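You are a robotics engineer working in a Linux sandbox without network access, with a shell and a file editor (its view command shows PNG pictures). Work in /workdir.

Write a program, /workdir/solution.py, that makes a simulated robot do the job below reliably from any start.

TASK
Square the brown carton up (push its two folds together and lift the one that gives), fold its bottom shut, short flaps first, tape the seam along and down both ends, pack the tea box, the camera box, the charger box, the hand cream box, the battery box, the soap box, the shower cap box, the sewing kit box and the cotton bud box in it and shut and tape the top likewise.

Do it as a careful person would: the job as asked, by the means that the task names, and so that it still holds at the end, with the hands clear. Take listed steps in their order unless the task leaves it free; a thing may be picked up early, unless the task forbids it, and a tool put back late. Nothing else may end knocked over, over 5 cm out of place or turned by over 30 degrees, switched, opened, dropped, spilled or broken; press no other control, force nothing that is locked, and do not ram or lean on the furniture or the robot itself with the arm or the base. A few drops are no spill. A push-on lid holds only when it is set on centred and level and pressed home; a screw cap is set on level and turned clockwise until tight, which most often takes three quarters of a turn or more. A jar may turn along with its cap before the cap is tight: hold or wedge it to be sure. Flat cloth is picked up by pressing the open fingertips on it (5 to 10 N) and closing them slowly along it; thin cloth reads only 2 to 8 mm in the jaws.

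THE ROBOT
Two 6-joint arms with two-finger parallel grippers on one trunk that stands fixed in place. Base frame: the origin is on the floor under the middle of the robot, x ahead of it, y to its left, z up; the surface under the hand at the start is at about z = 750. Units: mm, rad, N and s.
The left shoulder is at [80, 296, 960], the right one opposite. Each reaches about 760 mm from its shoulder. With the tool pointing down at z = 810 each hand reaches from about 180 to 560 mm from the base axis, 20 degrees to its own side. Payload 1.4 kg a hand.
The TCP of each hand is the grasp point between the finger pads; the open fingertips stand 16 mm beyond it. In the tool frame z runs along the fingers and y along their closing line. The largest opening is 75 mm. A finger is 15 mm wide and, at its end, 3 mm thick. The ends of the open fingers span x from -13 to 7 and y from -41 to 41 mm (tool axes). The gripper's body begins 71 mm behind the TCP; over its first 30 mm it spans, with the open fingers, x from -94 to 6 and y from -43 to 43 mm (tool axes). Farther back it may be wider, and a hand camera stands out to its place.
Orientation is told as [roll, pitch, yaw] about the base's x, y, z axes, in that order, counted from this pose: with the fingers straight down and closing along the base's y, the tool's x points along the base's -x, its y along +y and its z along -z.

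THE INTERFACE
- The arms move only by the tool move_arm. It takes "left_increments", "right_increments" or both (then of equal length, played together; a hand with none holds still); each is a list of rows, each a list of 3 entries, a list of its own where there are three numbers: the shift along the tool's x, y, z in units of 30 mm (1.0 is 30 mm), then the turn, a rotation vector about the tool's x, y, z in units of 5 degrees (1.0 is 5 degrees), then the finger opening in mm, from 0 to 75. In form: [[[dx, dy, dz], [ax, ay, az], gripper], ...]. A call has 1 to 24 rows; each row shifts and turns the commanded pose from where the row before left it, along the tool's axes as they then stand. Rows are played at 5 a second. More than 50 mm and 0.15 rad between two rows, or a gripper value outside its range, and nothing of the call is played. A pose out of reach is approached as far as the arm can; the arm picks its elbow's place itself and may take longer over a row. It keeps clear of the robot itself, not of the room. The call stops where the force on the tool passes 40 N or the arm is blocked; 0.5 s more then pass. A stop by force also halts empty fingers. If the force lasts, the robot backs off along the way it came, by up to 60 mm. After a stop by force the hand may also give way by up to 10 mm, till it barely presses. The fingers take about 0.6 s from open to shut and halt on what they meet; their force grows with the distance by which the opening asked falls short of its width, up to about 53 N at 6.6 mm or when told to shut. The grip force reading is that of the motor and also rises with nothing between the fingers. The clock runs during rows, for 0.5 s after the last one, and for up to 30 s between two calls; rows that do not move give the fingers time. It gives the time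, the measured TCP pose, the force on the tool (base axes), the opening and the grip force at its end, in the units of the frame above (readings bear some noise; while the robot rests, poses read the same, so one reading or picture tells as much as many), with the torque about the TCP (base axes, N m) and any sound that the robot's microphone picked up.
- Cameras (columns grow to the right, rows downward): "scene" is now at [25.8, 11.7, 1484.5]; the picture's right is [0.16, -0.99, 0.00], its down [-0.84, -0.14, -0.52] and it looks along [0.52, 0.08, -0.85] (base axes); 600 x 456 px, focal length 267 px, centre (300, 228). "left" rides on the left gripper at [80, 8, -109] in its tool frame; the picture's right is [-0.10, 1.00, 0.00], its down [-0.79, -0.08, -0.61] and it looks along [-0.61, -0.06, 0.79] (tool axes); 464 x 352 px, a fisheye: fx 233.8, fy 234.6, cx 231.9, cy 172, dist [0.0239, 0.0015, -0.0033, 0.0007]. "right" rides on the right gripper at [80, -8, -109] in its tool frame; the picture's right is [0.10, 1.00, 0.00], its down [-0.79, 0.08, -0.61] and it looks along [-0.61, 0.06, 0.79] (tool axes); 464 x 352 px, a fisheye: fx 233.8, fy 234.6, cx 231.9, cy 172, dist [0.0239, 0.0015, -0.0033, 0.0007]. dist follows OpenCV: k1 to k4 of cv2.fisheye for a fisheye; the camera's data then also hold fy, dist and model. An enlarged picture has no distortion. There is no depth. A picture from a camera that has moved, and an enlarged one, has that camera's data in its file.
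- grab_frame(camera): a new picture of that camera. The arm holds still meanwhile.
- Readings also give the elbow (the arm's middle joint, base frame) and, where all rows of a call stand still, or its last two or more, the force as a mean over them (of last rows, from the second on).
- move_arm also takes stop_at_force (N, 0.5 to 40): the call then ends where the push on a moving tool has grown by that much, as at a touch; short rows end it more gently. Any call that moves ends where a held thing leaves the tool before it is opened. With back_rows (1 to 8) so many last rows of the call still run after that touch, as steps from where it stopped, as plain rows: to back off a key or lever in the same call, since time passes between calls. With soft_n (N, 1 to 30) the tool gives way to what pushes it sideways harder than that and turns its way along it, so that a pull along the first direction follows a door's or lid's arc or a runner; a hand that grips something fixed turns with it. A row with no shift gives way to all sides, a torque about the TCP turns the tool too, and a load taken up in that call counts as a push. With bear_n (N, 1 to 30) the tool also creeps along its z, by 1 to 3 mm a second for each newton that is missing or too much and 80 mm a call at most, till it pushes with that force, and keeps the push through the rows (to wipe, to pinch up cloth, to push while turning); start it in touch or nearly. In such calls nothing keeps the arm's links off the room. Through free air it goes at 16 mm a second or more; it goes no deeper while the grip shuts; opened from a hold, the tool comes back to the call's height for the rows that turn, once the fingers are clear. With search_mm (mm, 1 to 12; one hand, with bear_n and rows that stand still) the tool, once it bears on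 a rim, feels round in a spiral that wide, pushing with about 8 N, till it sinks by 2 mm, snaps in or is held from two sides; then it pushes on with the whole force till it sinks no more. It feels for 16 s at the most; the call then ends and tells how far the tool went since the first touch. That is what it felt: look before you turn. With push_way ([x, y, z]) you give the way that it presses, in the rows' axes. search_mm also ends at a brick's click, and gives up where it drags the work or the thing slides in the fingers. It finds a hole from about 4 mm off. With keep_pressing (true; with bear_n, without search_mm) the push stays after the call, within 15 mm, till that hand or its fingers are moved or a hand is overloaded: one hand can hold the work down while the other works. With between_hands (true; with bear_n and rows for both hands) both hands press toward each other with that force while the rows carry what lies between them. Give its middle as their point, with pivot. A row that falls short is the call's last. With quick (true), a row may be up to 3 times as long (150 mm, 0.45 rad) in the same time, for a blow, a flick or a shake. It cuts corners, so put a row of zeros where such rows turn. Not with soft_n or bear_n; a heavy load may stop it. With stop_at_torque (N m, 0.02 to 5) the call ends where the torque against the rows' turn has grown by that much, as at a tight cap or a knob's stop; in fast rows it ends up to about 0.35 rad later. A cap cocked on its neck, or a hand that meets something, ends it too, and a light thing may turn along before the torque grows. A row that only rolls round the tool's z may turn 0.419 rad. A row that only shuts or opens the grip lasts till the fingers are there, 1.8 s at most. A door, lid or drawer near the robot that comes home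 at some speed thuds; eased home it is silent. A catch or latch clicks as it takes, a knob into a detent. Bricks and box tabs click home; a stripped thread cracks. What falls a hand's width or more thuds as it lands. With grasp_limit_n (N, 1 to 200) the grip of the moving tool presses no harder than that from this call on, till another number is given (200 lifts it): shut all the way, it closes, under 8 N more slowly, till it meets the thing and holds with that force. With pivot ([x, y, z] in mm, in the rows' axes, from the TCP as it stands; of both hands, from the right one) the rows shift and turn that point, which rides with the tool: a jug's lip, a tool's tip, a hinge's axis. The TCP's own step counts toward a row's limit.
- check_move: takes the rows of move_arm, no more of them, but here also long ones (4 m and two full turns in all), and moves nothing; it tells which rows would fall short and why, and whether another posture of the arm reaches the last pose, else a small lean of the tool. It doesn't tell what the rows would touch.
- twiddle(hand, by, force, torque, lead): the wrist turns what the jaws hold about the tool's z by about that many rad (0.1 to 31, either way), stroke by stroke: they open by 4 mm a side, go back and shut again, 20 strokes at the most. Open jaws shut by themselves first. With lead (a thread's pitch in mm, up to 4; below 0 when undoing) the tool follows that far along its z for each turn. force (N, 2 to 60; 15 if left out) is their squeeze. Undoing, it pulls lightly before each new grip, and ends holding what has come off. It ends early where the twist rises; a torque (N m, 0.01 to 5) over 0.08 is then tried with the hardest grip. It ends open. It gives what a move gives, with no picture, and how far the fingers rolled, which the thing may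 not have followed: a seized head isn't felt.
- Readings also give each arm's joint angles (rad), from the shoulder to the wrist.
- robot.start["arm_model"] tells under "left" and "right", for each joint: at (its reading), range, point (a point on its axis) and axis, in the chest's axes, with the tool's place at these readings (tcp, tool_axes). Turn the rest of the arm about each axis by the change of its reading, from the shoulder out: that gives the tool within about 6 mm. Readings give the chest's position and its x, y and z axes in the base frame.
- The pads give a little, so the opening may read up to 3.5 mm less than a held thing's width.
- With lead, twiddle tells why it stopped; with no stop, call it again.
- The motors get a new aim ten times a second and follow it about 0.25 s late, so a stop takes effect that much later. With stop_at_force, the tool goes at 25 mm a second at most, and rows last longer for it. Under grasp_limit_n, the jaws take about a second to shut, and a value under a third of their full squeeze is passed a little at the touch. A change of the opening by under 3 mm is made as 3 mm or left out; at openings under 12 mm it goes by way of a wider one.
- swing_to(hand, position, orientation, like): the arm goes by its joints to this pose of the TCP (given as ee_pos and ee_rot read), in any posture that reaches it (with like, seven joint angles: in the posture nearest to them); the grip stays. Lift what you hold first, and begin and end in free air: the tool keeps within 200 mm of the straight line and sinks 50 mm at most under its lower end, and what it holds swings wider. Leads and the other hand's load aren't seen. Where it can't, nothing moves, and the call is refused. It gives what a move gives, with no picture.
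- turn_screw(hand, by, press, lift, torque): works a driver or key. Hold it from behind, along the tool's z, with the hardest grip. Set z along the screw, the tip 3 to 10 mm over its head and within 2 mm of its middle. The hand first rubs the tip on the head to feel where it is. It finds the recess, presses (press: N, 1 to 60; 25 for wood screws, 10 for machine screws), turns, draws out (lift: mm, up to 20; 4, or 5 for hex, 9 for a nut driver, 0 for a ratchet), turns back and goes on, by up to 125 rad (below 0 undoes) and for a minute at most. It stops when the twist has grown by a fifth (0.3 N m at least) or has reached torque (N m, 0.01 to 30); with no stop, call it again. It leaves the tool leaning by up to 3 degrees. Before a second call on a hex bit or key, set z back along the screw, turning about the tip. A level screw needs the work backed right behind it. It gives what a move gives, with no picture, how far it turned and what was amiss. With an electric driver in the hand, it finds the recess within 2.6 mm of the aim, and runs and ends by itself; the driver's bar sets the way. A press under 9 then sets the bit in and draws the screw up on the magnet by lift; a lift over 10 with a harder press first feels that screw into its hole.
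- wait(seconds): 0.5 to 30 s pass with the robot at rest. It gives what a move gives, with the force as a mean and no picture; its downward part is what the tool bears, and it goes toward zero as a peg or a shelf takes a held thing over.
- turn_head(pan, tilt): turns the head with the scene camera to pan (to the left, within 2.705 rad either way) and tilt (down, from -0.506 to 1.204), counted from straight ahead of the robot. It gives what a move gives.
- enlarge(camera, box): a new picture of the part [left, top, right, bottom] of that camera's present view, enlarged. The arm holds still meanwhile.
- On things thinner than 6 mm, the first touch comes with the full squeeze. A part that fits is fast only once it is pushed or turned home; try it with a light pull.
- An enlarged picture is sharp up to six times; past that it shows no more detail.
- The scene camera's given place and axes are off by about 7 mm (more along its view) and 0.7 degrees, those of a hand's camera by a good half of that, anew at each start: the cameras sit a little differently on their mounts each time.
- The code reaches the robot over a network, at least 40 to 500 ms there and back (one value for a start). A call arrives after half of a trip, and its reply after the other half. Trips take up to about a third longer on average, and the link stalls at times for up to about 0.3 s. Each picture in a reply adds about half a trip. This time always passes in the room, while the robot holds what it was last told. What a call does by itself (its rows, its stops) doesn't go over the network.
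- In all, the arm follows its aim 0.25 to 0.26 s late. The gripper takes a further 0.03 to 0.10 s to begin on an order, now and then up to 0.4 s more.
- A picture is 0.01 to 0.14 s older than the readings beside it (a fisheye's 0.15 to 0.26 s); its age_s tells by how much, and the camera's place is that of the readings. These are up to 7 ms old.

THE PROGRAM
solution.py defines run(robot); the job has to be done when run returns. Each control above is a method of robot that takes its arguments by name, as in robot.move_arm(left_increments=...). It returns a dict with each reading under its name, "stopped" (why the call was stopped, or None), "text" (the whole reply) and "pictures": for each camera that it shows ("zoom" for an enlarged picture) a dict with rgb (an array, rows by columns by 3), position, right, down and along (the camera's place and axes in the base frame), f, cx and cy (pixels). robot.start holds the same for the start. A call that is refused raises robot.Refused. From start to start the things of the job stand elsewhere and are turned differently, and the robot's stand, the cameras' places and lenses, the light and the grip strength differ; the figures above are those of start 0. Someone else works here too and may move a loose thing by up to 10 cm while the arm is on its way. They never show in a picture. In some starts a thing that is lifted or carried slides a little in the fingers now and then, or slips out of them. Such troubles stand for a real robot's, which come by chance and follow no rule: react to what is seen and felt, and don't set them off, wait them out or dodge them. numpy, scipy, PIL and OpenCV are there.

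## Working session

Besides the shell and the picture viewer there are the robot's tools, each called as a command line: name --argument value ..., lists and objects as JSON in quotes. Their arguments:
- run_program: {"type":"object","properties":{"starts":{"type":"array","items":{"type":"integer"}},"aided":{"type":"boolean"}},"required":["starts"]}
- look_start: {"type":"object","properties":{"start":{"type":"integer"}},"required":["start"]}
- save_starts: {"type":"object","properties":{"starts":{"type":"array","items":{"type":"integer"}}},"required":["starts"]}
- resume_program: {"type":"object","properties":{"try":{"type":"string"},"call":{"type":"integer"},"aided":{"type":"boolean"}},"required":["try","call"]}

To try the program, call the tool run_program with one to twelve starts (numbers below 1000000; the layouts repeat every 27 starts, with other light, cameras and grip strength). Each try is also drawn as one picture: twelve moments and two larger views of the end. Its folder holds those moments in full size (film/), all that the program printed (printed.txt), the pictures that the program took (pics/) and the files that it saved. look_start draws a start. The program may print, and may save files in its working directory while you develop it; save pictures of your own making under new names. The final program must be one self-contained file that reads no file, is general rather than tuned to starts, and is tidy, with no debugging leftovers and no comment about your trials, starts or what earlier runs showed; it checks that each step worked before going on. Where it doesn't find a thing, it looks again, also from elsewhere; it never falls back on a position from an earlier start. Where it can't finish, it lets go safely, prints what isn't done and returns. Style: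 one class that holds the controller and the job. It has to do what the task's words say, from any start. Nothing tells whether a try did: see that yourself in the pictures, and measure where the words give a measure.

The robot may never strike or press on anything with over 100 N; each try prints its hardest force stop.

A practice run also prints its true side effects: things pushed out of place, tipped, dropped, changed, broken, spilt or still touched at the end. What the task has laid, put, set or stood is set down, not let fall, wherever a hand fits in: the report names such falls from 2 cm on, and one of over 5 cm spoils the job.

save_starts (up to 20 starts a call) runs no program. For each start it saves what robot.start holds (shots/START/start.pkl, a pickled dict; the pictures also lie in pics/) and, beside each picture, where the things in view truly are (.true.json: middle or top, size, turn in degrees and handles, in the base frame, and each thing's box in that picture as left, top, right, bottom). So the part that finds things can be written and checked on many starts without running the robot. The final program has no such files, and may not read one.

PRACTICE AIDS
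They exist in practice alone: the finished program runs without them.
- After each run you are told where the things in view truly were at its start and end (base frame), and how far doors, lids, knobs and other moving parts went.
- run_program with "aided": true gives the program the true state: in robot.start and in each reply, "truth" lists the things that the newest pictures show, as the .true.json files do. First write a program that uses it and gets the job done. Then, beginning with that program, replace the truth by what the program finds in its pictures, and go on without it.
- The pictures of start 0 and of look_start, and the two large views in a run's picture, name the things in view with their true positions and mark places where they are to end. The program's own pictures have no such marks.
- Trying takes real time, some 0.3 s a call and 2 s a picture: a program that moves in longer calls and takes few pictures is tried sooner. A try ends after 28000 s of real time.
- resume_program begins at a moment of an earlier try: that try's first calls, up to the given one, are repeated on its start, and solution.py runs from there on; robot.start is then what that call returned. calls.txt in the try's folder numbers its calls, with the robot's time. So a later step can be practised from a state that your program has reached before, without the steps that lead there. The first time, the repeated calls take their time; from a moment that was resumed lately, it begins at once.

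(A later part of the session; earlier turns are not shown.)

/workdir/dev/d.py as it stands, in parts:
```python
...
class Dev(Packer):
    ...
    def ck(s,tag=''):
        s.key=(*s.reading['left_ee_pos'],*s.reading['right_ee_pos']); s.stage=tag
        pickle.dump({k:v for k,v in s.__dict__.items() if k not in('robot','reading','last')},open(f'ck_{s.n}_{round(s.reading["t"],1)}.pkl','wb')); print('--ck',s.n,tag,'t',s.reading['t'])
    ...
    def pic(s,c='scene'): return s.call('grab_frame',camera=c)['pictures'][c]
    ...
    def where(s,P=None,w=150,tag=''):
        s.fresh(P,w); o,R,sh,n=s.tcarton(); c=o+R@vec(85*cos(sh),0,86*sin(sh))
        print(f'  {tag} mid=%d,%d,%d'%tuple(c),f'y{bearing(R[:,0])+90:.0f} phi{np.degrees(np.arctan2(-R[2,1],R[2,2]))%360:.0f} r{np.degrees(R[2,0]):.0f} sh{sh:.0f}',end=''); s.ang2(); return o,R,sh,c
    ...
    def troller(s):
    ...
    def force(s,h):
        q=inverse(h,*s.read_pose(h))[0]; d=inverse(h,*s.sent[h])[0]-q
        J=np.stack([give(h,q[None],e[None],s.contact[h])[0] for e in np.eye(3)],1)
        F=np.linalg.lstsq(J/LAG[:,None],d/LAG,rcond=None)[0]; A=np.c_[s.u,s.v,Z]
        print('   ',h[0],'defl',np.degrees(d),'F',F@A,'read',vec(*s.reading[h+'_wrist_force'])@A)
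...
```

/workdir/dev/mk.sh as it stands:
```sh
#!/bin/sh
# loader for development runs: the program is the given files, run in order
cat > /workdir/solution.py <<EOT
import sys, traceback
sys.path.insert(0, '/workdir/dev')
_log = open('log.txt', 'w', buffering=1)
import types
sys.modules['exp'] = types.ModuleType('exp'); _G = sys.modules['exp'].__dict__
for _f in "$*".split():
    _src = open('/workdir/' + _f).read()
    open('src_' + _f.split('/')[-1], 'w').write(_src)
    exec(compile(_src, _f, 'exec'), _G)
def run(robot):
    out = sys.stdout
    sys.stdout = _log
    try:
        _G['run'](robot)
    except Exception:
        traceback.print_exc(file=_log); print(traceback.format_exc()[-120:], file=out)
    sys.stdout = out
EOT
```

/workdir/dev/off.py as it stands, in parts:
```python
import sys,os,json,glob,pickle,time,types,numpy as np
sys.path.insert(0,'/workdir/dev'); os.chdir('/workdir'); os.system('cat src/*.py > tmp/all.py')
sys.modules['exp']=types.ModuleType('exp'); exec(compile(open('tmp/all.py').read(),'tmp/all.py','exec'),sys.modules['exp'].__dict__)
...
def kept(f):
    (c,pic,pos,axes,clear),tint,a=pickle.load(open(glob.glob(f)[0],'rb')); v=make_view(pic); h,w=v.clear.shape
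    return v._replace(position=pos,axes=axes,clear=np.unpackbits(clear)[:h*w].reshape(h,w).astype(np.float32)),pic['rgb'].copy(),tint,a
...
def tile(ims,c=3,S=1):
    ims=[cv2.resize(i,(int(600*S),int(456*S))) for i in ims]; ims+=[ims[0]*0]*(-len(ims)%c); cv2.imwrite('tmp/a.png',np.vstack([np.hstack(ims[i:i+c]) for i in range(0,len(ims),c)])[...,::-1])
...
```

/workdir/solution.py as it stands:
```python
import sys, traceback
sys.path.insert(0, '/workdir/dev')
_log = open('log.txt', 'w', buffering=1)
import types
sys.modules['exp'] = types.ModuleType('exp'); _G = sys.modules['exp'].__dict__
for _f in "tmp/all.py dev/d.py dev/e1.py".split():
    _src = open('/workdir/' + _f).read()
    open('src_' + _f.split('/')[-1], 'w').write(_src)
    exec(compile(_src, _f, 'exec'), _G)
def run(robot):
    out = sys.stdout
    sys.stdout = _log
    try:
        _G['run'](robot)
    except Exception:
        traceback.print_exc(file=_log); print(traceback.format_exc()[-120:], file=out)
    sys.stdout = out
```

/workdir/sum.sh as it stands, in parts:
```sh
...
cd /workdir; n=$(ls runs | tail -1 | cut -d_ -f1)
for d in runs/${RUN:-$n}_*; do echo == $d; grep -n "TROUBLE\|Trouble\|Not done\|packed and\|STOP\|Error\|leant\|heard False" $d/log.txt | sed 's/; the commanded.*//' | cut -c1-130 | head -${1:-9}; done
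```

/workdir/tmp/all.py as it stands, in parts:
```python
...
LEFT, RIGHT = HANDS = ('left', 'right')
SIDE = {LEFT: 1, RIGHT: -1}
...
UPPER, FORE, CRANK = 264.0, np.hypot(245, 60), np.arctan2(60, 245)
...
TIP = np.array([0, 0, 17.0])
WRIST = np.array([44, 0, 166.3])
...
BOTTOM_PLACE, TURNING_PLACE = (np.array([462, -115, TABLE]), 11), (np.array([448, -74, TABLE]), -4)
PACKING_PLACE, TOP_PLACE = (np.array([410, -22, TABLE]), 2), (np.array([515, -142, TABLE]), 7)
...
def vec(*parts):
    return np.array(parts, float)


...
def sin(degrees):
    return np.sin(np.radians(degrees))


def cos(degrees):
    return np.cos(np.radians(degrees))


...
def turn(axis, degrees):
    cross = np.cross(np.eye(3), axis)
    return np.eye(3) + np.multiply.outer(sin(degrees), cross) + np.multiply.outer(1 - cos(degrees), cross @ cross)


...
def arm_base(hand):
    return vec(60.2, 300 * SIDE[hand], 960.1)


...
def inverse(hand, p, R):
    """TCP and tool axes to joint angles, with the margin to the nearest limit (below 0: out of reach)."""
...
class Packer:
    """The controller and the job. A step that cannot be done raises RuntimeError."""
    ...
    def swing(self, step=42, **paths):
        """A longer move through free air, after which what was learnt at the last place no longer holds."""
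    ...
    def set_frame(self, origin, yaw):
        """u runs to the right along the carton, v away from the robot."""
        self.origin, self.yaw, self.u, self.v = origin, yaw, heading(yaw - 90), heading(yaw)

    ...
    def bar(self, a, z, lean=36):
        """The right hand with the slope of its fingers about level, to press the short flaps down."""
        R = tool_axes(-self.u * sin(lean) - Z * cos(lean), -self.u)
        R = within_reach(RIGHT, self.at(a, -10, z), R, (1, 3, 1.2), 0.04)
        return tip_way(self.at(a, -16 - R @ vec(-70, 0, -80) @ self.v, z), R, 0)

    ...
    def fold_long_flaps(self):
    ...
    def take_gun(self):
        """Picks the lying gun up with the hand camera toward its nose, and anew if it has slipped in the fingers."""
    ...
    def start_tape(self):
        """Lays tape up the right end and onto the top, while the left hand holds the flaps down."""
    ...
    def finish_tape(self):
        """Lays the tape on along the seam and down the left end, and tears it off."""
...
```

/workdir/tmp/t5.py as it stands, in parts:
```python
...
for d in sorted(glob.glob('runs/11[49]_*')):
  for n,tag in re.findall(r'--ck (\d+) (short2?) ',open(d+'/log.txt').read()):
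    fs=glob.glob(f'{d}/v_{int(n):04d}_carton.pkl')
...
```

View /workdir/tmp/a.png

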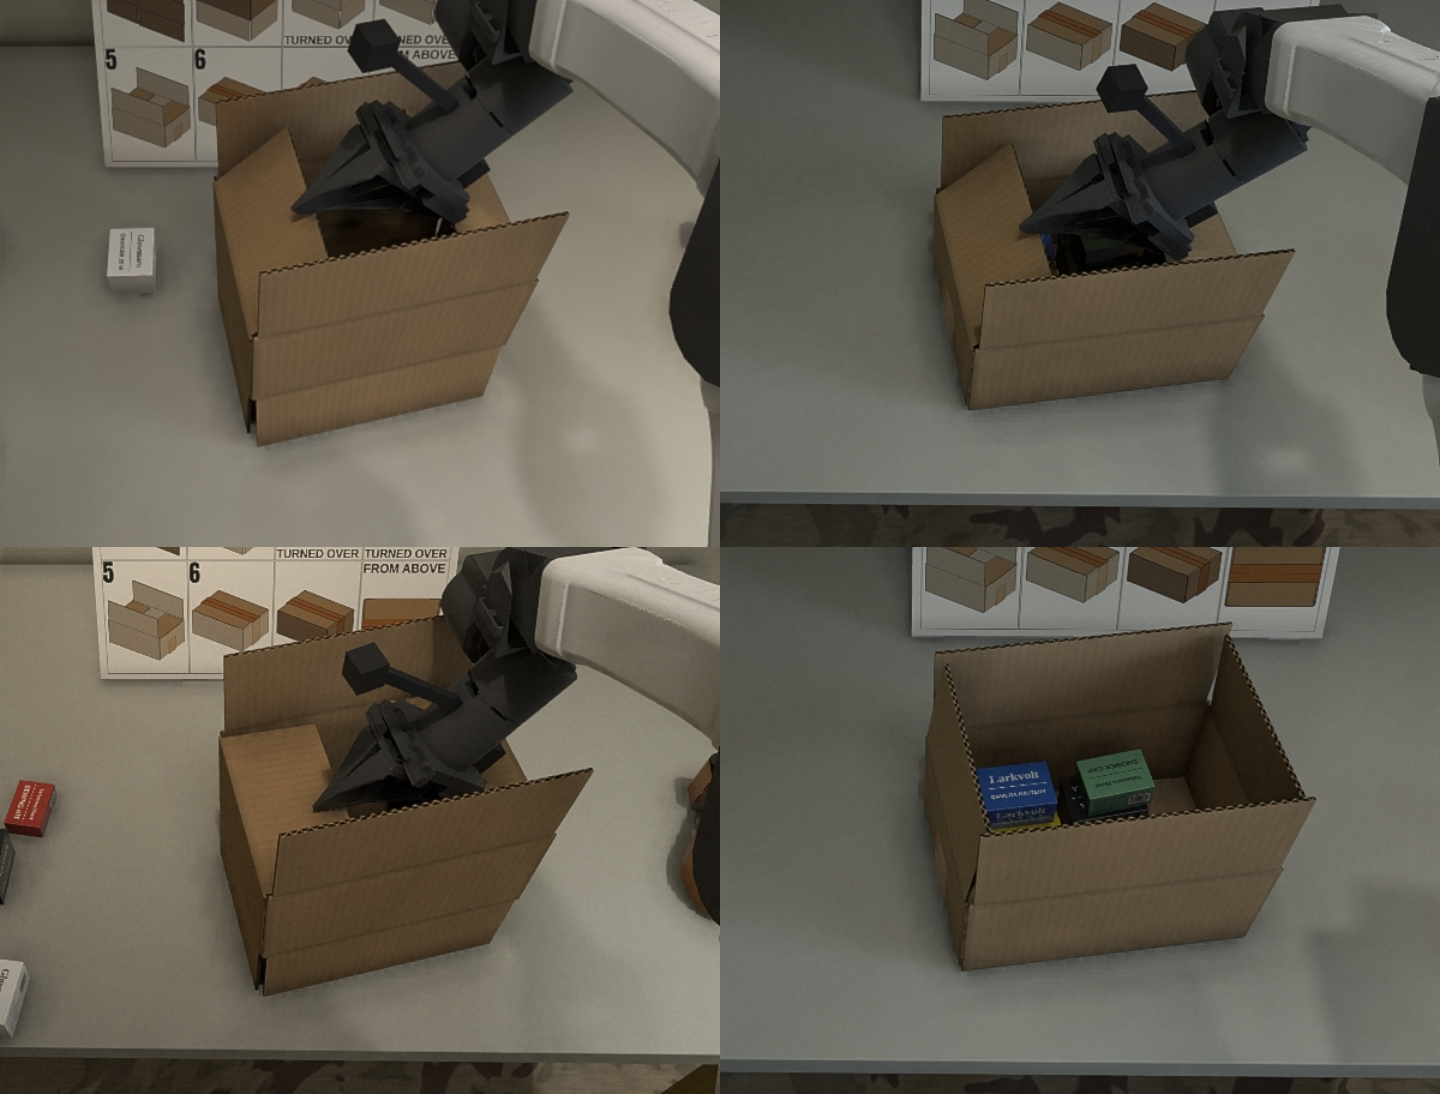

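```bash
cd /workdir && cat src/a_head.py | sed -n 1,215p
```

```text
"""Square up a flat carton, tape its bottom, pack nine boxes in it and tape its top."""
import re
from collections import Counter, namedtuple
from contextlib import suppress
from itertools import product

import cv2
import numpy as np
from scipy.optimize import least_squares
from scipy.spatial.transform import Rotation

LEFT, RIGHT = HANDS = ('left', 'right')
SIDE = {LEFT: 1, RIGHT: -1}
X, Y, Z = np.eye(3)
ZERO = np.zeros(3)
DOWN = np.diag([-1.0, 1, -1])

# The arms: link lengths, joint ranges, joint stiffness (N mm per rad), frictional lag and play (rad).
UPPER, FORE, CRANK = 264.0, np.hypot(245, 60), np.arctan2(60, 245)
LOW = np.array([-2.58, -1.536, 0.035, -1.536, 0.035, -2.059])
HIGH = np.array([3.02, 2.059, 3.054, 1.536, 3.107, 2.059])
STIFFNESS = np.array([80, 80, 80, 10, 10, 10]) * 1000.0
LAG = np.radians([0.25, 0.66, 0.6, 0.55, 0.45, 0.43])
PLAY = np.radians([0.21, 0.09, 0.02, 0.09, 0.22, 0.11])
TIP = np.array([0, 0, 17.0])
WRIST = np.array([44, 0, 166.3])
ROLLER = np.array([187.0, 33, 0])
FINGERTIPS = np.array([[4.2, -39.6, 17], [4.2, 39.6, 17]])
TABLE = 750.0
FLOOR = 757.0
GUN_GRIP = 780.0
LIFT = 58.0
RANGE = 0.987  # A box's edges are found a little inside it, and so it seems too far.

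# The boxes in packing order: length, width and height as they lie.
BOXES = {'tea': (66, 62, 46), 'camera': (66, 50, 45), 'charger': (64, 48, 34), 'hand cream': (68, 36, 36),
         'battery': (60, 45, 28), 'soap': (62, 44, 24), 'shower cap': (56, 42, 24), 'sewing kit': (60, 40, 20),
         'cotton bud': (68, 40, 22)}

# Where each box goes, along and across the carton; those with the same place are stacked.
SLOTS = {'tea': (-49, 34), 'camera': (37, 38), 'charger': (37, -41), 'hand cream': (-48, -44), 'battery': (-49, 34),
         'soap': (-48, -44), 'shower cap': (37, 38), 'sewing kit': (37, -41), 'cotton bud': (37, -41)}

# Tints against the table's: the logarithms of red over green, blue over green, and green.
TINTS = {'tea': (0.07, -1.1, 0.25), 'camera': (-0.03, 0.08, -0.95), 'charger': (-0.02, 0.07, 0.41),
         'hand cream': (0.25, 0.06, 0.07), 'battery': (-0.44, 0.59, -0.44), 'soap': (0.03, -0.07, 0.33),
         'shower cap': (-0.33, -0.14, 0.02), 'sewing kit': (0.82, -0.11, -0.77), 'cotton bud': (0.13, 0.36, -0.26)}
PALE = 'charger', 'soap'

# What stands fixed: its middle, from the middle of the table's front edge (ahead, left, up), and its half sizes.
FIXTURES = {'leaflet': (535, 0, 0, 50, 240, 300), 'wall': (100, 660, 0, 700, 50, 600), 'lever': (-97, 588, 255, 75, 38, 40)}

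Block = namedtuple('Block', 'centre yaw half')
View = namedtuple('View', 'position axes focal middle dist soft sharp clear')
Fit = namedtuple('Fit', 'explained quality stance x')
Grasp = namedtuple('Grasp', 'cost hand name p R opening width nearest')

# Where the carton stands for closing its bottom, for being turned over, for packing and for closing its top.
BOTTOM_PLACE, TURNING_PLACE = (np.array([462, -115, TABLE]), 11), (np.array([448, -74, TABLE]), -4)
PACKING_PLACE, TOP_PLACE = (np.array([410, -22, TABLE]), 2), (np.array([515, -142, TABLE]), 7)
OPEN_CARTON = Block(PACKING_PLACE[0] + 25 * Y, PACKING_PLACE[1], np.array([94, 153, 195]))

# Folds of the left, right, front and back flaps, inward from upright.
OPEN, SPLAYED, CREASED, SHUT = (0, 0, 0, 0), (-36, -36, 0, 0), (22, 22, 0, 0), (90, 90, 90, 90)


def vec(*parts):
    return np.array(parts, float)


def unit(v):
    return v / np.linalg.norm(v, axis=-1, keepdims=True)


def norm(v):
    return np.linalg.norm(v, axis=-1)


def sin(degrees):
    return np.sin(np.radians(degrees))


def cos(degrees):
    return np.cos(np.radians(degrees))


def heading(degrees):
    return np.stack([cos(degrees), sin(degrees), 0.0 * degrees], -1)


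def bearing(v):
    return np.degrees(np.arctan2(v[1], v[0]))


def wrap(degrees, period=360):
    return (degrees + period / 2) % period - period / 2


def turn(axis, degrees):
    cross = np.cross(np.eye(3), axis)
    return np.eye(3) + np.multiply.outer(sin(degrees), cross) + np.multiply.outer(1 - cos(degrees), cross @ cross)


def rotvec(R):
    return Rotation.from_matrix(R).as_rotvec()


def spin(degrees):
    return Rotation.from_rotvec(degrees, degrees=True).as_matrix()


def tool_axes(fingers, camera):
    """Tool axes from the way the fingers point and the side that the hand camera is on."""
    z = unit(fingers)
    x = unit(camera - z * (z * camera).sum(-1, keepdims=True))
    return np.stack([x, np.cross(z, x), z], -1)


def arm_base(hand):
    return vec(60.2, 300 * SIDE[hand], 960.1)


def forward(hand, q):
    """Joint angles to TCP and tool axes."""
    q = np.moveaxis(np.asarray(q, float), -1, 0)
    side = SIDE[hand]
    swing, fore, pitch = -side * q[0], q[1] + q[2] - CRANK, q[1] + q[2] + q[3] - np.pi / 2
    out = 20 + UPPER * np.sin(q[1]) + FORE * np.sin(fore) + 74 * np.cos(pitch)
    up = UPPER * np.cos(q[1]) + FORE * np.cos(fore) - 74 * np.sin(pitch)
    wrist = turn(Z, np.degrees(swing)) @ turn(Y, np.degrees(pitch)) @ turn(Z, side * (np.degrees(q[4]) - 90))
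    R = wrist @ np.c_[-Z, Y, X] @ turn(Z, -side * np.degrees(q[5]))
    centre = arm_base(hand) + np.stack([out * np.cos(swing), out * np.sin(swing), up], -1)
    return centre + R @ WRIST, R


def inverse(hand, p, R):
    """TCP and tool axes to joint angles, with the margin to the nearest limit (below 0: out of reach)."""
    side = SIDE[hand]
    w = p - R @ WRIST - arm_base(hand)
    swing = np.arctan2(w[..., 1], w[..., 0])
    c, s = np.cos(swing), np.sin(swing)
    (xr, xt, xz), (zr, zt, zz) = [(a[..., 0] * c + a[..., 1] * s, a[..., 1] * c - a[..., 0] * s, a[..., 2])
                                  for a in (R[..., 0], R[..., 2])]
    yaw, pitch = np.arcsin(np.clip(zt, -1, 1)), np.arctan2(-zz, zr)
    roll = np.arctan2(xt * np.cos(yaw) - (xr * np.cos(pitch) - xz * np.sin(pitch)) * np.sin(yaw),
                      -xr * np.sin(pitch) - xz * np.cos(pitch))
    out = np.hypot(w[..., 0], w[..., 1]) - 20 - 74 * np.cos(pitch)
    up = w[..., 2] + 74 * np.sin(pitch)
    span = np.hypot(out, up)
    bend = np.arccos(np.clip((span ** 2 - UPPER ** 2 - FORE ** 2) / (2 * UPPER * FORE), -1, 1))
    shoulder = np.arctan2(out, up) - np.arctan2(FORE * np.sin(bend), UPPER + FORE * np.cos(bend))
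    wrist = (pitch - shoulder - bend - CRANK + 1.5 * np.pi) % (2 * np.pi) - np.pi
    q = np.stack([-side * swing, shoulder, bend + CRANK, wrist, np.pi / 2 + side * yaw, -side * roll], -1)
    return q, np.minimum(np.minimum(q - LOW, HIGH - q).min(-1), (UPPER + FORE - span) / 100)


def give(hand, q, force, point):
    """How far the soft joints must be sent beyond q for the tool to exert a force at a point of it."""
    p, R = forward(hand, q[:, None] + np.r_[np.zeros((1, 6)), np.eye(6)] * 1e-4)
    at = p + R @ point
    return ((at[:, 1:] - at[:, :1]) * force[..., None, :]).sum(-1) / 1e-4 / STIFFNESS


_STEPS = np.arange(-72, 73, 6.0)
LEANS = np.stack(np.meshgrid(_STEPS, _STEPS, _STEPS), -1).reshape(-1, 3)
LEANS = LEANS[norm(LEANS) < 75]
LEAN_AXES = spin(LEANS)


def within_reach(hand, points, R, cost=(1, 1, 1), margin=0.06):
    """R, turned as little as lets the fingertips reach all the points (cost weighs the tool's axes)."""
    points = np.reshape(points, (-1, 1, 3))
    if inverse(hand, points[:, 0] - R @ TIP, np.broadcast_to(R, (len(points), 3, 3)))[1].min() >= margin:
        return R
    options = R @ LEAN_AXES
    room = inverse(hand, points - options @ TIP, options[None])[1].min(0)
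    return options[np.argmin(norm(LEANS * cost) + 2000 * np.maximum(margin - room, 0))]


def grid(*axes):
    """Every combination of the values, one row each."""
    return np.stack(np.meshgrid(*axes, indexing='ij'), -1).reshape(-1, len(axes)).astype(float)


def hand_parts(opening):
    """Points on the outside of a hand in its tool frame: the two fingers, the body with the wrist, the camera."""
    depth, share = grid((0, 12, 24, 38, 52, 68), (0, 0.5, 1)).T
    finger = np.c_[6 - (11 + 1.35 * depth) * share, opening / 2 + 3 + depth * (0.33 - 0.18 * share), 17 - depth]
    body = np.r_[grid((-97, -45, 6), (-43, 0, 43), (-60,)), grid((-125, -68, -12, 45), (-45, 45), (-150, -215))]
    return finger, finger * (1, -1, 1), body, grid((72, 104), (-22, 22), (-134, -102))


def gap(block, points):
    """How far points are from an upright cuboid (below 0: inside it)."""
    beyond = np.abs((points - block.centre) @ turn(Z, block.yaw)) - block.half
    return norm(np.maximum(beyond, 0)) + np.minimum(beyond.max(-1), 0)


def corners(block, *shares):
    """Points of an upright cuboid, given as shares of its half sizes."""
    return block.centre + (grid(*shares) * block.half) @ turn(Z, -block.yaw)


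def way(p=None, R=None, grip=None, force=ZERO):
    """A waypoint of the TCP; None keeps what was. force is what the tool is to exert there."""
    return p, R, grip, force


def tip_way(p, R, grip=None, force=ZERO):
    return p - R @ TIP, R, grip, force


def loose_way(hand, p, R, grip=None):
    """A waypoint in free air: the tool may lean about its fingertips to get there."""
    return tip_way(p + R @ TIP, within_reach(hand, p + R @ TIP, R), grip)
```

```bash
cd /workdir && cat > tmp/t6.py <<'E'
import sys,re; sys.path.insert(0,'/workdir/dev')
from off import *
ims=[]
for d in sorted(glob.glob('runs/122_*')):
    for m in re.finditer(r'--ck (\d+) (short2?) ',open(d+'/log.txt').read()):
        v,im,tt,a=kept(f'{d}/v_{int(m[1]):04d}_*')
        c=cv2.findContours(np.uint8(v.clear<1),cv2.RETR_LIST,cv2.CHAIN_APPROX_NONE)[0]; im=np.uint8(255*(im/255)**.7); cv2.drawContours(im,c,-1,(255,0,0),1)
        im=im[20:300,160:530].copy(); cv2.putText(im,d[14:]+' '+m[2]+' %d'%a[2][3],(3,15),0,.6,(255,255,0),2); ims.append(im)
tile(ims,5,.5)
E
python3 tmp/t6.py
```

```text
(no output)
```

View /workdir/tmp/a.png

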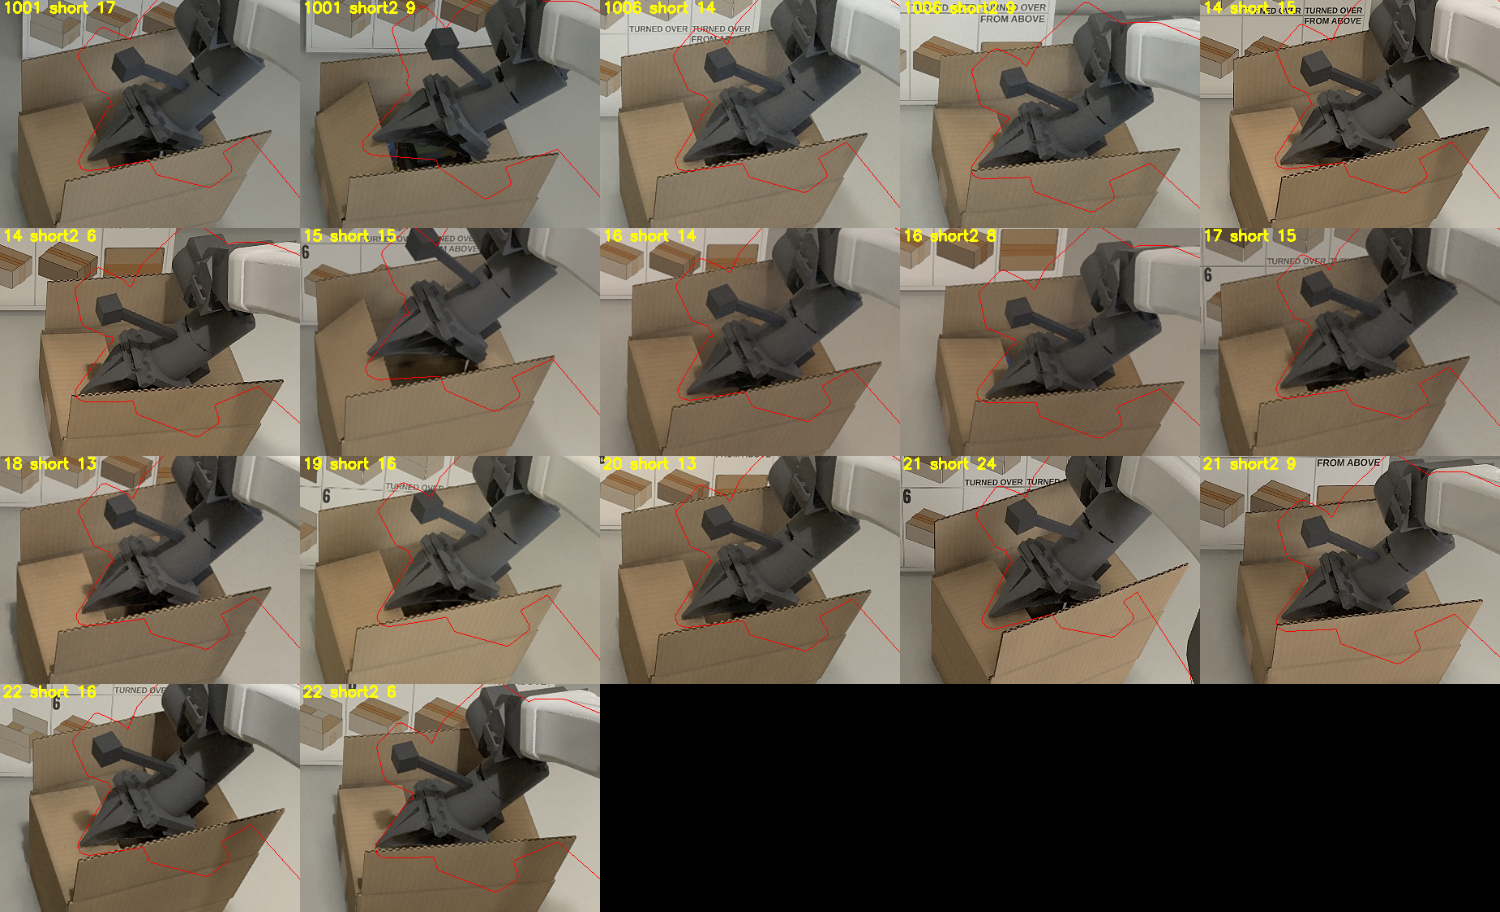

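```bash
cd /workdir && cat > tmp/geo.py <<'E'
import sys; sys.path.insert(0,'/workdir/dev')
from off import *
def mk(c,yaw,up):
    s=Packer.__new__(Packer); s.upright=up; s.contact={h:TIP for h in HANDS}; s.shear=90; s.set_frame(vec(c[0],c[1],750+(98.6 if up else 182.6)),yaw); return s
def links(h,p,R):
    q,m=inverse(h,p,R); side=SIDE[h]; swing,pitch=-side*q[0],q[1]+q[2]+q[3]-np.pi/2
    L=turn(Z,np.degrees(swing))@turn(Y,np.degrees(pitch)); w=p-R@WRIST; j4=w-74*L[:,0]
    e=arm_base(h)+turn(Z,np.degrees(swing))@vec(20+UPPER*np.sin(q[1]),0,UPPER*np.cos(q[1]))
    return q,m,L,w,j4,e
def loc(s,p): return ((p-s.origin)@np.c_[s.u,s.v,Z]).round()
if __name__=='__main__':
  for (c,y),up in ((BOTTOM_PLACE[0],14),0),(TOP_PLACE,1):
    s=mk(c,y,up); A=np.c_[s.u,s.v,Z]
    for st in (-38,-35),(-36,-6,50),(-90,55,30),(-54,3):
        p,R=s.bar(*st)[:2]; q,m,L,w,j4,e=links(RIGHT,p,R)
        print(up,st,'tip',loc(s,p+R@TIP),'heel',loc(s,p+R@vec(-97,0,-51)),'w',loc(s,w),'j4',loc(s,j4),'elb',loc(s,e),'up',(L[:,2]@A).round(2),'q',np.degrees(q).round(),round(m,2))
E
python3 tmp/geo.py; cat dev/e1.py; cat dry.py | head -40
```

```text
0 (-38, -35) tip [-38. -16. -35.] heel [ 80. -16. -37.] w [105. -16.  87.] j4 [105. -13. 161.] elb [  92. -254.  236.] up [ 0.1  1.  -0. ] q [11. 38. 83. 61. 54. 86.] 0.47
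0 (-36, -6, 50) tip [-36. -16.  -6.] heel [ 78. -16. -37.] w [133. -16.  78.] j4 [134.  -6. 151.] elb [ 105. -244.  228.] up [ 0.1  1.  -0.1] q [ 7. 41. 81. 67. 40. 79.] 0.37
0 (-90, 55, 30) tip [-90. -16.  55.] heel [ 28. -16.  65.] w [ 40. -16. 192.] j4 [ 40. -20. 266.] elb [  66. -271.  248.] up [-0.1  1.   0.1] q [20. 33. 67. 77. 60. 97.] 0.19
0 (-54, 3) tip [-54. -16.   3.] heel [ 64. -16.   1.] w [ 89. -16. 125.] j4 [ 89. -15. 199.] elb [  85. -263.  244.] up [ 0.  1. -0.] q [13. 35. 79. 67. 54. 89.] 0.37
1 (-38, -35) tip [-38. -16. -35.] heel [ 80. -16. -37.] w [105. -16.  87.] j4 [105. -16. 161.] elb [ 103. -242.  273.] up [ 0.  1. -0.] q [ 7. 52. 78. 50. 54. 89.] 0.5
1 (-36, -6, 50) tip [-36. -16.  -6.] heel [ 78. -16. -37.] w [133. -16.  78.] j4 [133. -10. 152.] elb [ 118. -236.  264.] up [ 0.1  1.  -0.1] q [ 3. 55. 75. 55. 40. 84.] 0.58
1 (-90, 55, 30) tip [-90. -16.  55.] heel [ 28. -16.  65.] w [ 40. -16. 192.] j4 [ 41. -22. 266.] elb [  74. -269.  301.] up [-0.1  1.   0.1] q [15. 44. 68. 64. 60. 99.] 0.33
1 (-54, 3) tip [-54. -16.   3.] heel [ 64. -16.   1.] w [ 89. -16. 125.] j4 [ 89. -17. 199.] elb [  96. -254.  287.] up [-0.  1.  0.] q [ 9. 48. 76. 55. 54. 92.] 0.46
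def ends(s):
    for h in HANDS:
        p=s.at(-250*SIDE[h],-20,70); R=tool_axes(s.u*SIDE[h]*.2-Z,-s.u*SIDE[h])
        s.swing(**{h:loose_way(h,p,R,75)}); s.pic(h); s.park(h)
def _wrap(name,tag):
    f=getattr(Packer,name)
    def g(s,*a):
        if name=='open_carton': Dev.moved=1
        t=tag(s) if callable(tag) else tag+'2'*(s.upright and name not in('pack','splay')); s.quiet=t in QUIET; s.tr=(t in TRACE)+2*(t+'!' in TRACE)
        r=f(s,*a); s.tr=0; s.ck(t)
        if t==STOP: raise SystemError('stop')
        return r
    setattr(Dev,name,g)
for _n,_t in dict(take_stock='stock',set_gun_aside='gun',clear_work_area='cleared',open_carton='lying',erect=lambda s:'moved' if s.stacks else 'upright' if s.taped else 'stand',crease_short_flaps='creased',fold_short_flaps='short',fold_long_flaps='long',tape='taped',splay='splayed',pack='packed').items(): _wrap(_n,_t)
REST=dict(stand='crease_short_flaps fold_short_flaps fold_long_flaps tape',creased='fold_short_flaps fold_long_flaps tape',short='fold_long_flaps tape',long='tape',taped='',upright='splay',splayed='')
DONE=dict(stock=1,gun=2,cleared=3,lying=4,stand=5,creased=5,short=5,long=5,taped=5,upright=6,splayed=6,packed=7,moved=8,creased2=8,short2=8,long2=8,taped2=8)
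def run(robot):
    s=Dev(robot,'auto' if robot.start['t']>0 else None); st=getattr(s,'stage',None); k=[0]
    def attempt(step):
        k[0]+=1
        if k[0]<DONE.get(st,0): return True
        if k[0]==DONE.get(st,0):
            todo=[lambda:[getattr(s,n)() for n in REST.get(st.rstrip('2').replace('moved','stand'),'').split()]]
            return Packer.attempt(s,lambda:(todo.pop() if todo else step)())
        return Packer.attempt(s,step)
    Dev.attempt=lambda _,step:attempt(step)
    s.work()
QUIET=('short','long','taped','short2','long2','taped2'); TRACE=(); STOP=None
"""kinematic dry run of the loader's files (no physics): finds unreachable poses"""
import sys,os,re,pickle,json,glob,types,numpy as np
sys.path.insert(0,'/workdir/dev'); os.makedirs('/workdir/tmp/dry',exist_ok=True); os.chdir('/workdir/tmp/dry')
sys.modules['exp']=types.ModuleType('exp'); G=sys.modules['exp'].__dict__
os.system('cd /workdir; cat src/*.py > tmp/all.py')
for f in re.search(r'in "(.*)"\.split',open('/workdir/solution.py').read()).group(1).split(): exec(compile(open('/workdir/'+f).read(),f,'exec'),G)
from exp import *
S=int(sys.argv[1]) if len(sys.argv)>1 else 1; G['DRY']=True
T={t['name']:t for f in glob.glob(f'/workdir/shots/{S}/pics/*.true.json') for t in json.load(open(f))['things']}
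FLAT=[(375,-38,12),(470,-60,0),(500,-131,7),(456,-123,-12),(325,-192,-43),(520,-110,0),(481,-19,15),(377,15,-3),(442,-74,-10),(420,-10,0),(524,-111,-17),(410,-70,4),(389,-138,-5),(466,-101,4)][S]
class R:
    start=pickle.load(open(f'/workdir/shots/{S}/start.pkl','rb'))
    def __getattr__(s,n): return lambda **k: dict(s.start,stopped=None,text='',truth=[],pictures=dict(s.start['pictures'],zoom=s.start['pictures']['scene']))
D=Dev; rp=D.read_pose; D.read_pose=lambda s,h: s.sent[h] if hasattr(s,'sent') else rp(s,h)
ps=D.pose; D.pose=lambda s,h: s.want[h][:2] if hasattr(s,'want') else ps(s,h)
D.show=D.ang=D.ang2=D.ck=D.settle=D.retrim=D.where=D.note_=D.report_roller=D.report_packed=D.touch=D.troller=D.calibrate=D.report=D.report_carton=D.report_gun=D.brief=D.check_pinch=lambda *a,**k:None
D.holds=D.pinches=lambda *a:True
D.find_boxes=lambda s,*names:s.boxes.update({n:s.boxes.get(n) or Block(vec(*T[n+' box']['centre']),T[n+' box']['yaw'],vec(*BOXES[n])/2) for n in names if n+' box' in T})
G['fit_box']=lambda v,b,*a:(b._replace(centre=v.position+(b.centre-v.position)/RANGE),2)
def lk(s,c):
    v=make_view(R.start['pictures'][c])
    if c=='scene': return v
    p,Q=s.pose(c); return v._replace(position=p+Q@[80,0,-109])
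D.look=lk; D.zoom=lambda s,*a:s.look('scene')
D.sightings=lambda s,v:{}
def fc(v,b,st,x,sp):
    x=x.copy()
    if st==(True,False) and x[4]<5 and not hasattr(D,'moved'): x[:2]=vec(*FLAT[:2])+85*heading(FLAT[2]-90)[:2]; x[3]=FLAT[2]
    return Fit(1+(st[0]==getattr(D,'dlying',0)),1,st,x)
G['fit_carton']=fc
pu=D.pull
def pull(s,g):
    pu(s,g); b=s.boxes[g.name]; o=(b.centre-arm_base(g.hand))*(1,1,0); s.boxes[g.name]=b._replace(centre=b.centre-unit(o)*np.clip(norm(o)-650,35,70))
D.pull=pull
D.report=lambda s,g,*a:print(f"{g.name[:3]}:{g.hand[0]}{'' if g.width else 'P'}{g.cost:.0f}",end=' ')
if os.path.exists('/workdir/dev/drystub.py'): exec(open('/workdir/dev/drystub.py').read())
pl=D.play; seen=set()
def say(*a):
    if a[:3] not in seen: seen.add(a[:3]); print(' ',*a)
def caller():
```

```bash
cd /workdir && grep -h "^--ck" runs/122_start22/log.txt runs/122_start21/log.txt | tr '\n' ';'; cat > dev/e2.py <<'E'
def run(robot):
    s=Dev(robot,'auto'); s.quiet=0; s.pic(); s.where(s.origin,130)
    st=s.stage.rstrip('2')
    if st=='creased':
        bar=s.bar
        s.swing(right=bar(10,150,45)); s.move(right=bar(10,100,45)); s.tr=2
        for g in ((-10,50,42),*(((-35,15,43),(-36,-6,50)) if s.upright else ((-35,0),(-38,-35)))): s.move(15,right=bar(*g))
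        a=-130 if s.upright else -118
        s.move(right=[bar(-35,40),bar(-35,125),bar(a-5,125)])
        for g in (a,86,34),(-108,76,33),(-90,55,30),(-73,40,30),(-56,25,30),(-54,3): s.move(15,right=bar(*g))
    if st=='short':
        s.tr=2; s.quiet=1; s.fold_long_flaps()
    if st=='long':
        s.quiet=1; s.take_gun(); s.start_tape(); s.ck('half'); s.quiet=0; s.tr=2
        mv=s.move
        def move(*a,**k):
            mv(*a,**k)
            if 'right' in k: s.troller(); s.force(RIGHT)
        s.move=move
        s.finish_tape()
E
cat src/*.py > tmp/all.py; dev/mk.sh tmp/all.py dev/d.py dev/e2.py
```

```text
--ck 27 stock t 43.2;--ck 41 gun t 65.9;--ck 180 cleared t 280.1;--ck 202 lying t 327.5;--ck 231 stand t 393.5;--ck 249 creased t 426.9;--ck 258 short t 443.2;--ck 283 long t 498.1;--ck 327 taped t 592.8;--ck 355 upright t 655.0;--ck 360 splayed t 665.5;--ck 593 packed t 1058.3;--ck 601 moved t 1074.3;--ck 617 creased2 t 1107.1;--ck 626 short2 t 1122.8;--ck 651 long2 t 1177.9;--ck 27 stock t 41.5;--ck 41 gun t 63.0;--ck 129 cleared t 194.0;--ck 150 lying t 239.0;--ck 164 stand t 268.1;--ck 183 creased t 302.1;--ck 192 short t 317.8;--ck 217 long t 371.5;--ck 315 taped t 571.8;--ck 342 upright t 631.2;--ck 347 splayed t 641.8;--ck 589 packed t 1041.5;--ck 596 moved t 1056.2;--ck 611 creased2 t 1087.4;--ck 620 short2 t 1103.0;--ck 646 long2 t 1158.8;--ck 744 taped2 t 1361.9;
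```

resume_program --try "runs/122_start15" --call 255 --aided true

```text
start 15: the program ran to its end; ended at 529 s after 24 calls; force stops 1, the hardest at 52 N; side effects: post carton left bottom is still touched; post carton right bottom is still touched; picture: runs/123_start15/film.png
truly, at the start (base frame, mm): brown carton middle [420.0, -10.0, 752.0], turned -90.0 degrees; tea box middle [327.0, 301.0, 773.0], turned -72.0 degrees; brown carton inside top [375.0, -10.0, 838.0], turned -90.0 degrees; camera box middle [403.0, 324.0, 772.0], turned -98.0 degrees; charger box middle [562.0, 194.0, 767.0], turned 129.0 degrees; hand cream box middle [585.0, 312.0, 768.0], turned -150.0 degrees; battery box middle [656.0, 132.0, 764.0], turned 98.0 degrees; soap box middle [320.0, 180.0, 762.0], turned -93.0 degrees; shower cap box middle [397.0, 166.0, 762.0], turned 23.0 degrees; sewing kit box middle [488.0, 339.0, 760.0], turned -134.0 degrees; cotton bud box middle [652.0, -198.0, 761.0], turned -147.0 degrees; brown carton front bottom flap middle [326.0, -10.0, 752.0], turned to 0.0 degrees (shut 90.0, open 0.0); brown carton left bottom flap middle [330.0, 25.0, 759.0], turned to 0.0 degrees (shut 90.0, open 0.0); brown carton back bottom flap middle [326.0, -180.0, 762.0], turned to 0.0 degrees (shut 90.0, open 0.0); brown carton left wall middle [420.0, 25.0, 759.0], turned to 2.0 degrees (shut 90.0, open 0.0); brown carton back wall middle [420.0, -180.0, 762.0], turned to 178.0 degrees (shut 90.0, open 0.0)
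truly, at the end (base frame, mm): brown carton middle [375.0, -129.0, 886.0], turned -76.0 degrees; tea box middle [327.0, 301.0, 773.0], turned -72.0 degrees; brown carton inside top [459.0, -109.0, 931.0], turned -76.0 degrees; camera box middle [403.0, 324.0, 772.0], turned -98.0 degrees; charger box middle [563.0, 120.0, 767.0], turned -178.0 degrees; hand cream box middle [585.0, 312.0, 768.0], turned -150.0 degrees; battery box middle [301.0, 493.0, 764.0], turned 159.0 degrees; soap box middle [401.0, 463.0, 762.0], turned 25.0 degrees; shower cap box middle [539.0, 479.0, 762.0], turned 20.0 degrees; sewing kit box middle [488.0, 339.0, 760.0], turned -134.0 degrees; cotton bud box middle [575.0, 403.0, 761.0], turned -170.0 degrees; brown carton left bottom flap middle [438.0, -26.0, 960.0], turned to 51.0 degrees (shut 90.0, open 0.0); brown carton front bottom flap middle [375.0, -129.0, 980.0], turned to -0.1 degrees (shut 90.0, open 0.0); brown carton back bottom flap middle [546.0, -94.0, 980.0], turned to -1.0 degrees (shut 90.0, open 0.0); brown carton left wall middle [431.0, 7.0, 886.0], turned to 87.7 degrees (shut 90.0, open 0.0); brown carton right bottom flap middle [481.0, -195.0, 957.0], turned to 56.6 degrees (shut 90.0, open 0.0)
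truly, parts that move: brown carton front bottom flap turns from 90 (shut) to 0 (open) degrees: 0 at the start, -0.5 to 1.2 on the way, -0.1 at the end; brown carton left bottom flap turns from 90 (shut) to 0 (open) degrees: 0 at the start, -2.6 to 51.9 on the way, 51 at the end; brown carton back bottom flap turns from 90 (shut) to 0 (open) degrees: 0 at the start, -7.3 to 0 on the way, -1 at the end; brown carton left wall turns from 90 (shut) to 0 (open) degrees: 2 at the start, 2 to 88.3 on the way, 87.7 at the end; brown carton back wall turns from 90 (shut) to 0 (open) degrees: 178 at the start, 54.7 to 178 on the way, 92.2 at the end; brown carton back top flap turns from 90 (shut) to 0 (open) degrees: 0 at the start, -0.9 to 1.4 on the way, 1.3 at the end; brown carton left top flap turns from 90 (shut) to 0 (open) degrees: 0 at the start, -0.8 to 0.3 on the way, -0.4 at the end; brown carton front top flap turns from 90 (shut) to 0 (open) degrees: 0 at the start, 0 to 3.3 on the way, 0.5 at the end
```

resume_program --try "runs/122_start20" --call 240 --aided true

```text
start 20: the program ran to its end; ended at 464 s after 49 calls; force stops 0; side effects: post carton front bottom is still touched; post carton back bottom is still touched; picture: runs/124_start20/film.png
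truly, at the start (base frame, mm): brown carton middle [470.0, -10.0, 752.0], turned -90.0 degrees; tea box middle [369.0, 317.0, 773.0], turned 101.0 degrees; brown carton inside top [425.0, -10.0, 838.0], turned -90.0 degrees; camera box middle [476.0, 261.0, 772.0], turned -2.0 degrees; charger box middle [333.0, 227.0, 767.0], turned 172.0 degrees; hand cream box middle [350.0, 153.0, 768.0], turned 179.0 degrees; battery box middle [676.0, 197.0, 764.0], turned 39.0 degrees; soap box middle [585.0, 326.0, 762.0], turned 136.0 degrees; shower cap box middle [690.0, 93.0, 762.0], turned -116.0 degrees; sewing kit box middle [689.0, -19.0, 760.0], turned -143.0 degrees; cotton bud box middle [696.0, -194.0, 761.0], turned 53.0 degrees; brown carton left bottom flap middle [380.0, 25.0, 759.0], turned to 0.0 degrees (shut 90.0, open 0.0); blue tape gun middle [489.0, -411.0, 779.0], turned 2.0 degrees; brown carton front bottom flap middle [376.0, -10.0, 752.0], turned to 0.0 degrees (shut 90.0, open 0.0); brown carton left wall middle [470.0, 25.0, 759.0], turned to 2.0 degrees (shut 90.0, open 0.0); brown carton right bottom flap middle [380.0, -215.0, 755.0], turned to -0.0 degrees (shut 90.0, open 0.0)
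truly, at the end (base frame, mm): brown carton middle [285.0, -173.0, 886.0], turned -76.0 degrees; tea box middle [369.0, 317.0, 773.0], turned 101.0 degrees; brown carton inside top [369.0, -151.0, 931.0], turned -76.0 degrees; camera box middle [476.0, 261.0, 772.0], turned -2.0 degrees; charger box middle [333.0, 227.0, 767.0], turned 172.0 degrees; hand cream box middle [339.0, 462.0, 768.0], turned -151.0 degrees; battery box middle [474.0, 426.0, 764.0], turned 20.0 degrees; soap box middle [585.0, 326.0, 762.0], turned 136.0 degrees; shower cap box middle [571.0, 478.0, 762.0], turned -71.0 degrees; cotton bud box middle [437.0, 497.0, 761.0], turned 11.0 degrees; brown carton left bottom flap middle [351.0, -71.0, 933.0], turned to 89.7 degrees (shut 90.0, open 0.0); brown carton left wall middle [338.0, -30.0, 886.0], turned to 92.1 degrees (shut 90.0, open 0.0); brown carton front bottom flap middle [327.0, -162.0, 937.0], turned to 90.0 degrees (shut 90.0, open 0.0); brown carton back bottom flap middle [421.0, -131.0, 966.0], turned to 47.6 degrees (shut 90.0, open 0.0); brown carton back wall middle [452.0, -123.0, 886.0], turned to 87.9 degrees (shut 90.0, open 0.0); brown carton right bottom flap middle [386.0, -225.0, 933.0], turned to 89.7 degrees (shut 90.0, open 0.0)
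truly, parts that move: brown carton left bottom flap turns from 90 (shut) to 0 (open) degrees: 0 at the start, -3.3 to 93.3 on the way, 89.7 at the end; brown carton front bottom flap turns from 90 (shut) to 0 (open) degrees: 0 at the start, -1.5 to 90 on the way, 90 at the end; brown carton left wall turns from 90 (shut) to 0 (open) degrees: 2 at the start, 2 to 95.9 on the way, 92.1 at the end; brown carton right bottom flap turns from 90 (shut) to 0 (open) degrees: -0 at the start, -0.7 to 118.9 on the way, 89.7 at the end; brown carton back bottom flap turns from 90 (shut) to 0 (open) degrees: 0 at the start, -1.5 to 75.9 on the way, 47.6 at the end; brown carton back wall turns from 90 (shut) to 0 (open) degrees: 178 at the start, 57.9 to 178 on the way, 87.9 at the end; brown carton back top flap turns from 90 (shut) to 0 (open) degrees: 0 at the start, 0 to 0 on the way, 0 at the end; brown carton left top flap turns from 90 (shut) to 0 (open) degrees: 0 at the start, 0 to 0 on the way, 0 at the end
```

resume_program --try "runs/122_start19" --call 269 --aided true

```text
start 19: the program ran to its end; ended at 569 s after 53 calls; force stops 0; side effects: post gun is still touched; picture: runs/125_start19/film.png
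truly, at the start (base frame, mm): brown carton middle [426.0, -73.0, 752.0], turned -102.0 degrees; tea box middle [424.0, 325.0, 773.0], turned 48.0 degrees; brown carton inside top [382.0, -64.0, 838.0], turned -102.0 degrees; camera box middle [494.0, 185.0, 772.0], turned 45.0 degrees; charger box middle [689.0, 220.0, 767.0], turned 2.0 degrees; hand cream box middle [286.0, 196.0, 768.0], turned -35.0 degrees; battery box middle [604.0, -171.0, 764.0], turned -89.0 degrees; soap box middle [407.0, 166.0, 762.0], turned -72.0 degrees; shower cap box middle [610.0, 88.0, 762.0], turned -48.0 degrees; sewing kit box middle [330.0, 377.0, 760.0], turned -116.0 degrees; cotton bud box middle [625.0, -44.0, 761.0], turned 80.0 degrees; brown carton back bottom flap middle [299.0, -220.0, 762.0], turned to 0.0 degrees (shut 90.0, open 0.0); brown carton front bottom flap middle [334.0, -54.0, 752.0], turned to 0.0 degrees (shut 90.0, open 0.0); brown carton left bottom flap middle [345.0, -20.0, 759.0], turned to 0.0 degrees (shut 90.0, open 0.0); brown carton back wall middle [391.0, -240.0, 762.0], turned to 178.0 degrees (shut 90.0, open 0.0); brown carton left wall middle [433.0, -39.0, 759.0], turned to 2.0 degrees (shut 90.0, open 0.0)
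truly, at the end (base frame, mm): brown carton middle [362.0, -188.0, 886.0], turned -60.0 degrees; tea box middle [424.0, 325.0, 773.0], turned 48.0 degrees; brown carton inside top [437.0, -145.0, 931.0], turned -60.0 degrees; camera box middle [564.0, 419.0, 772.0], turned 14.0 degrees; charger box middle [689.0, 220.0, 767.0], turned 2.0 degrees; hand cream box middle [309.0, 259.0, 768.0], turned -8.0 degrees; battery box middle [481.0, 244.0, 764.0], turned -22.0 degrees; soap box middle [418.0, 437.0, 762.0], turned 7.0 degrees; shower cap box middle [576.0, 229.0, 762.0], turned -7.0 degrees; sewing kit box middle [330.0, 377.0, 760.0], turned -116.0 degrees; cotton bud box middle [578.0, 320.0, 761.0], turned 37.0 degrees; blue tape gun middle [322.0, 44.0, 1143.0], turned -45.0 degrees; brown carton left bottom flap middle [399.0, -78.0, 933.0], turned to 90.0 degrees (shut 90.0, open 0.0); brown carton left wall middle [378.0, -40.0, 886.0], turned to 89.4 degrees (shut 90.0, open 0.0); brown carton front bottom flap middle [399.0, -167.0, 937.0], turned to 89.9 degrees (shut 90.0, open 0.0); brown carton back bottom flap middle [476.0, -125.0, 937.0], turned to 90.3 degrees (shut 90.0, open 0.0)
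truly, parts that move: brown carton back bottom flap turns from 90 (shut) to 0 (open) degrees: 0 at the start, -1.6 to 90.3 on the way, 90.3 at the end; brown carton front bottom flap turns from 90 (shut) to 0 (open) degrees: 0 at the start, -1.6 to 89.9 on the way, 89.9 at the end; brown carton left bottom flap turns from 90 (shut) to 0 (open) degrees: 0 at the start, -2.9 to 90 on the way, 90 at the end; brown carton back wall turns from 90 (shut) to 0 (open) degrees: 178 at the start, 57.4 to 178 on the way, 90.6 at the end; brown carton left wall turns from 90 (shut) to 0 (open) degrees: 2 at the start, 2 to 122.6 on the way, 89.4 at the end; brown carton back top flap turns from 90 (shut) to 0 (open) degrees: 0 at the start, 0 to 1.1 on the way, 1.1 at the end; brown carton left top flap turns from 90 (shut) to 0 (open) degrees: 0 at the start, 0 to 0 on the way, 0 at the end; brown carton front top flap turns from 90 (shut) to 0 (open) degrees: 0 at the start, 0 to 0.7 on the way, 0.3 at the end
```

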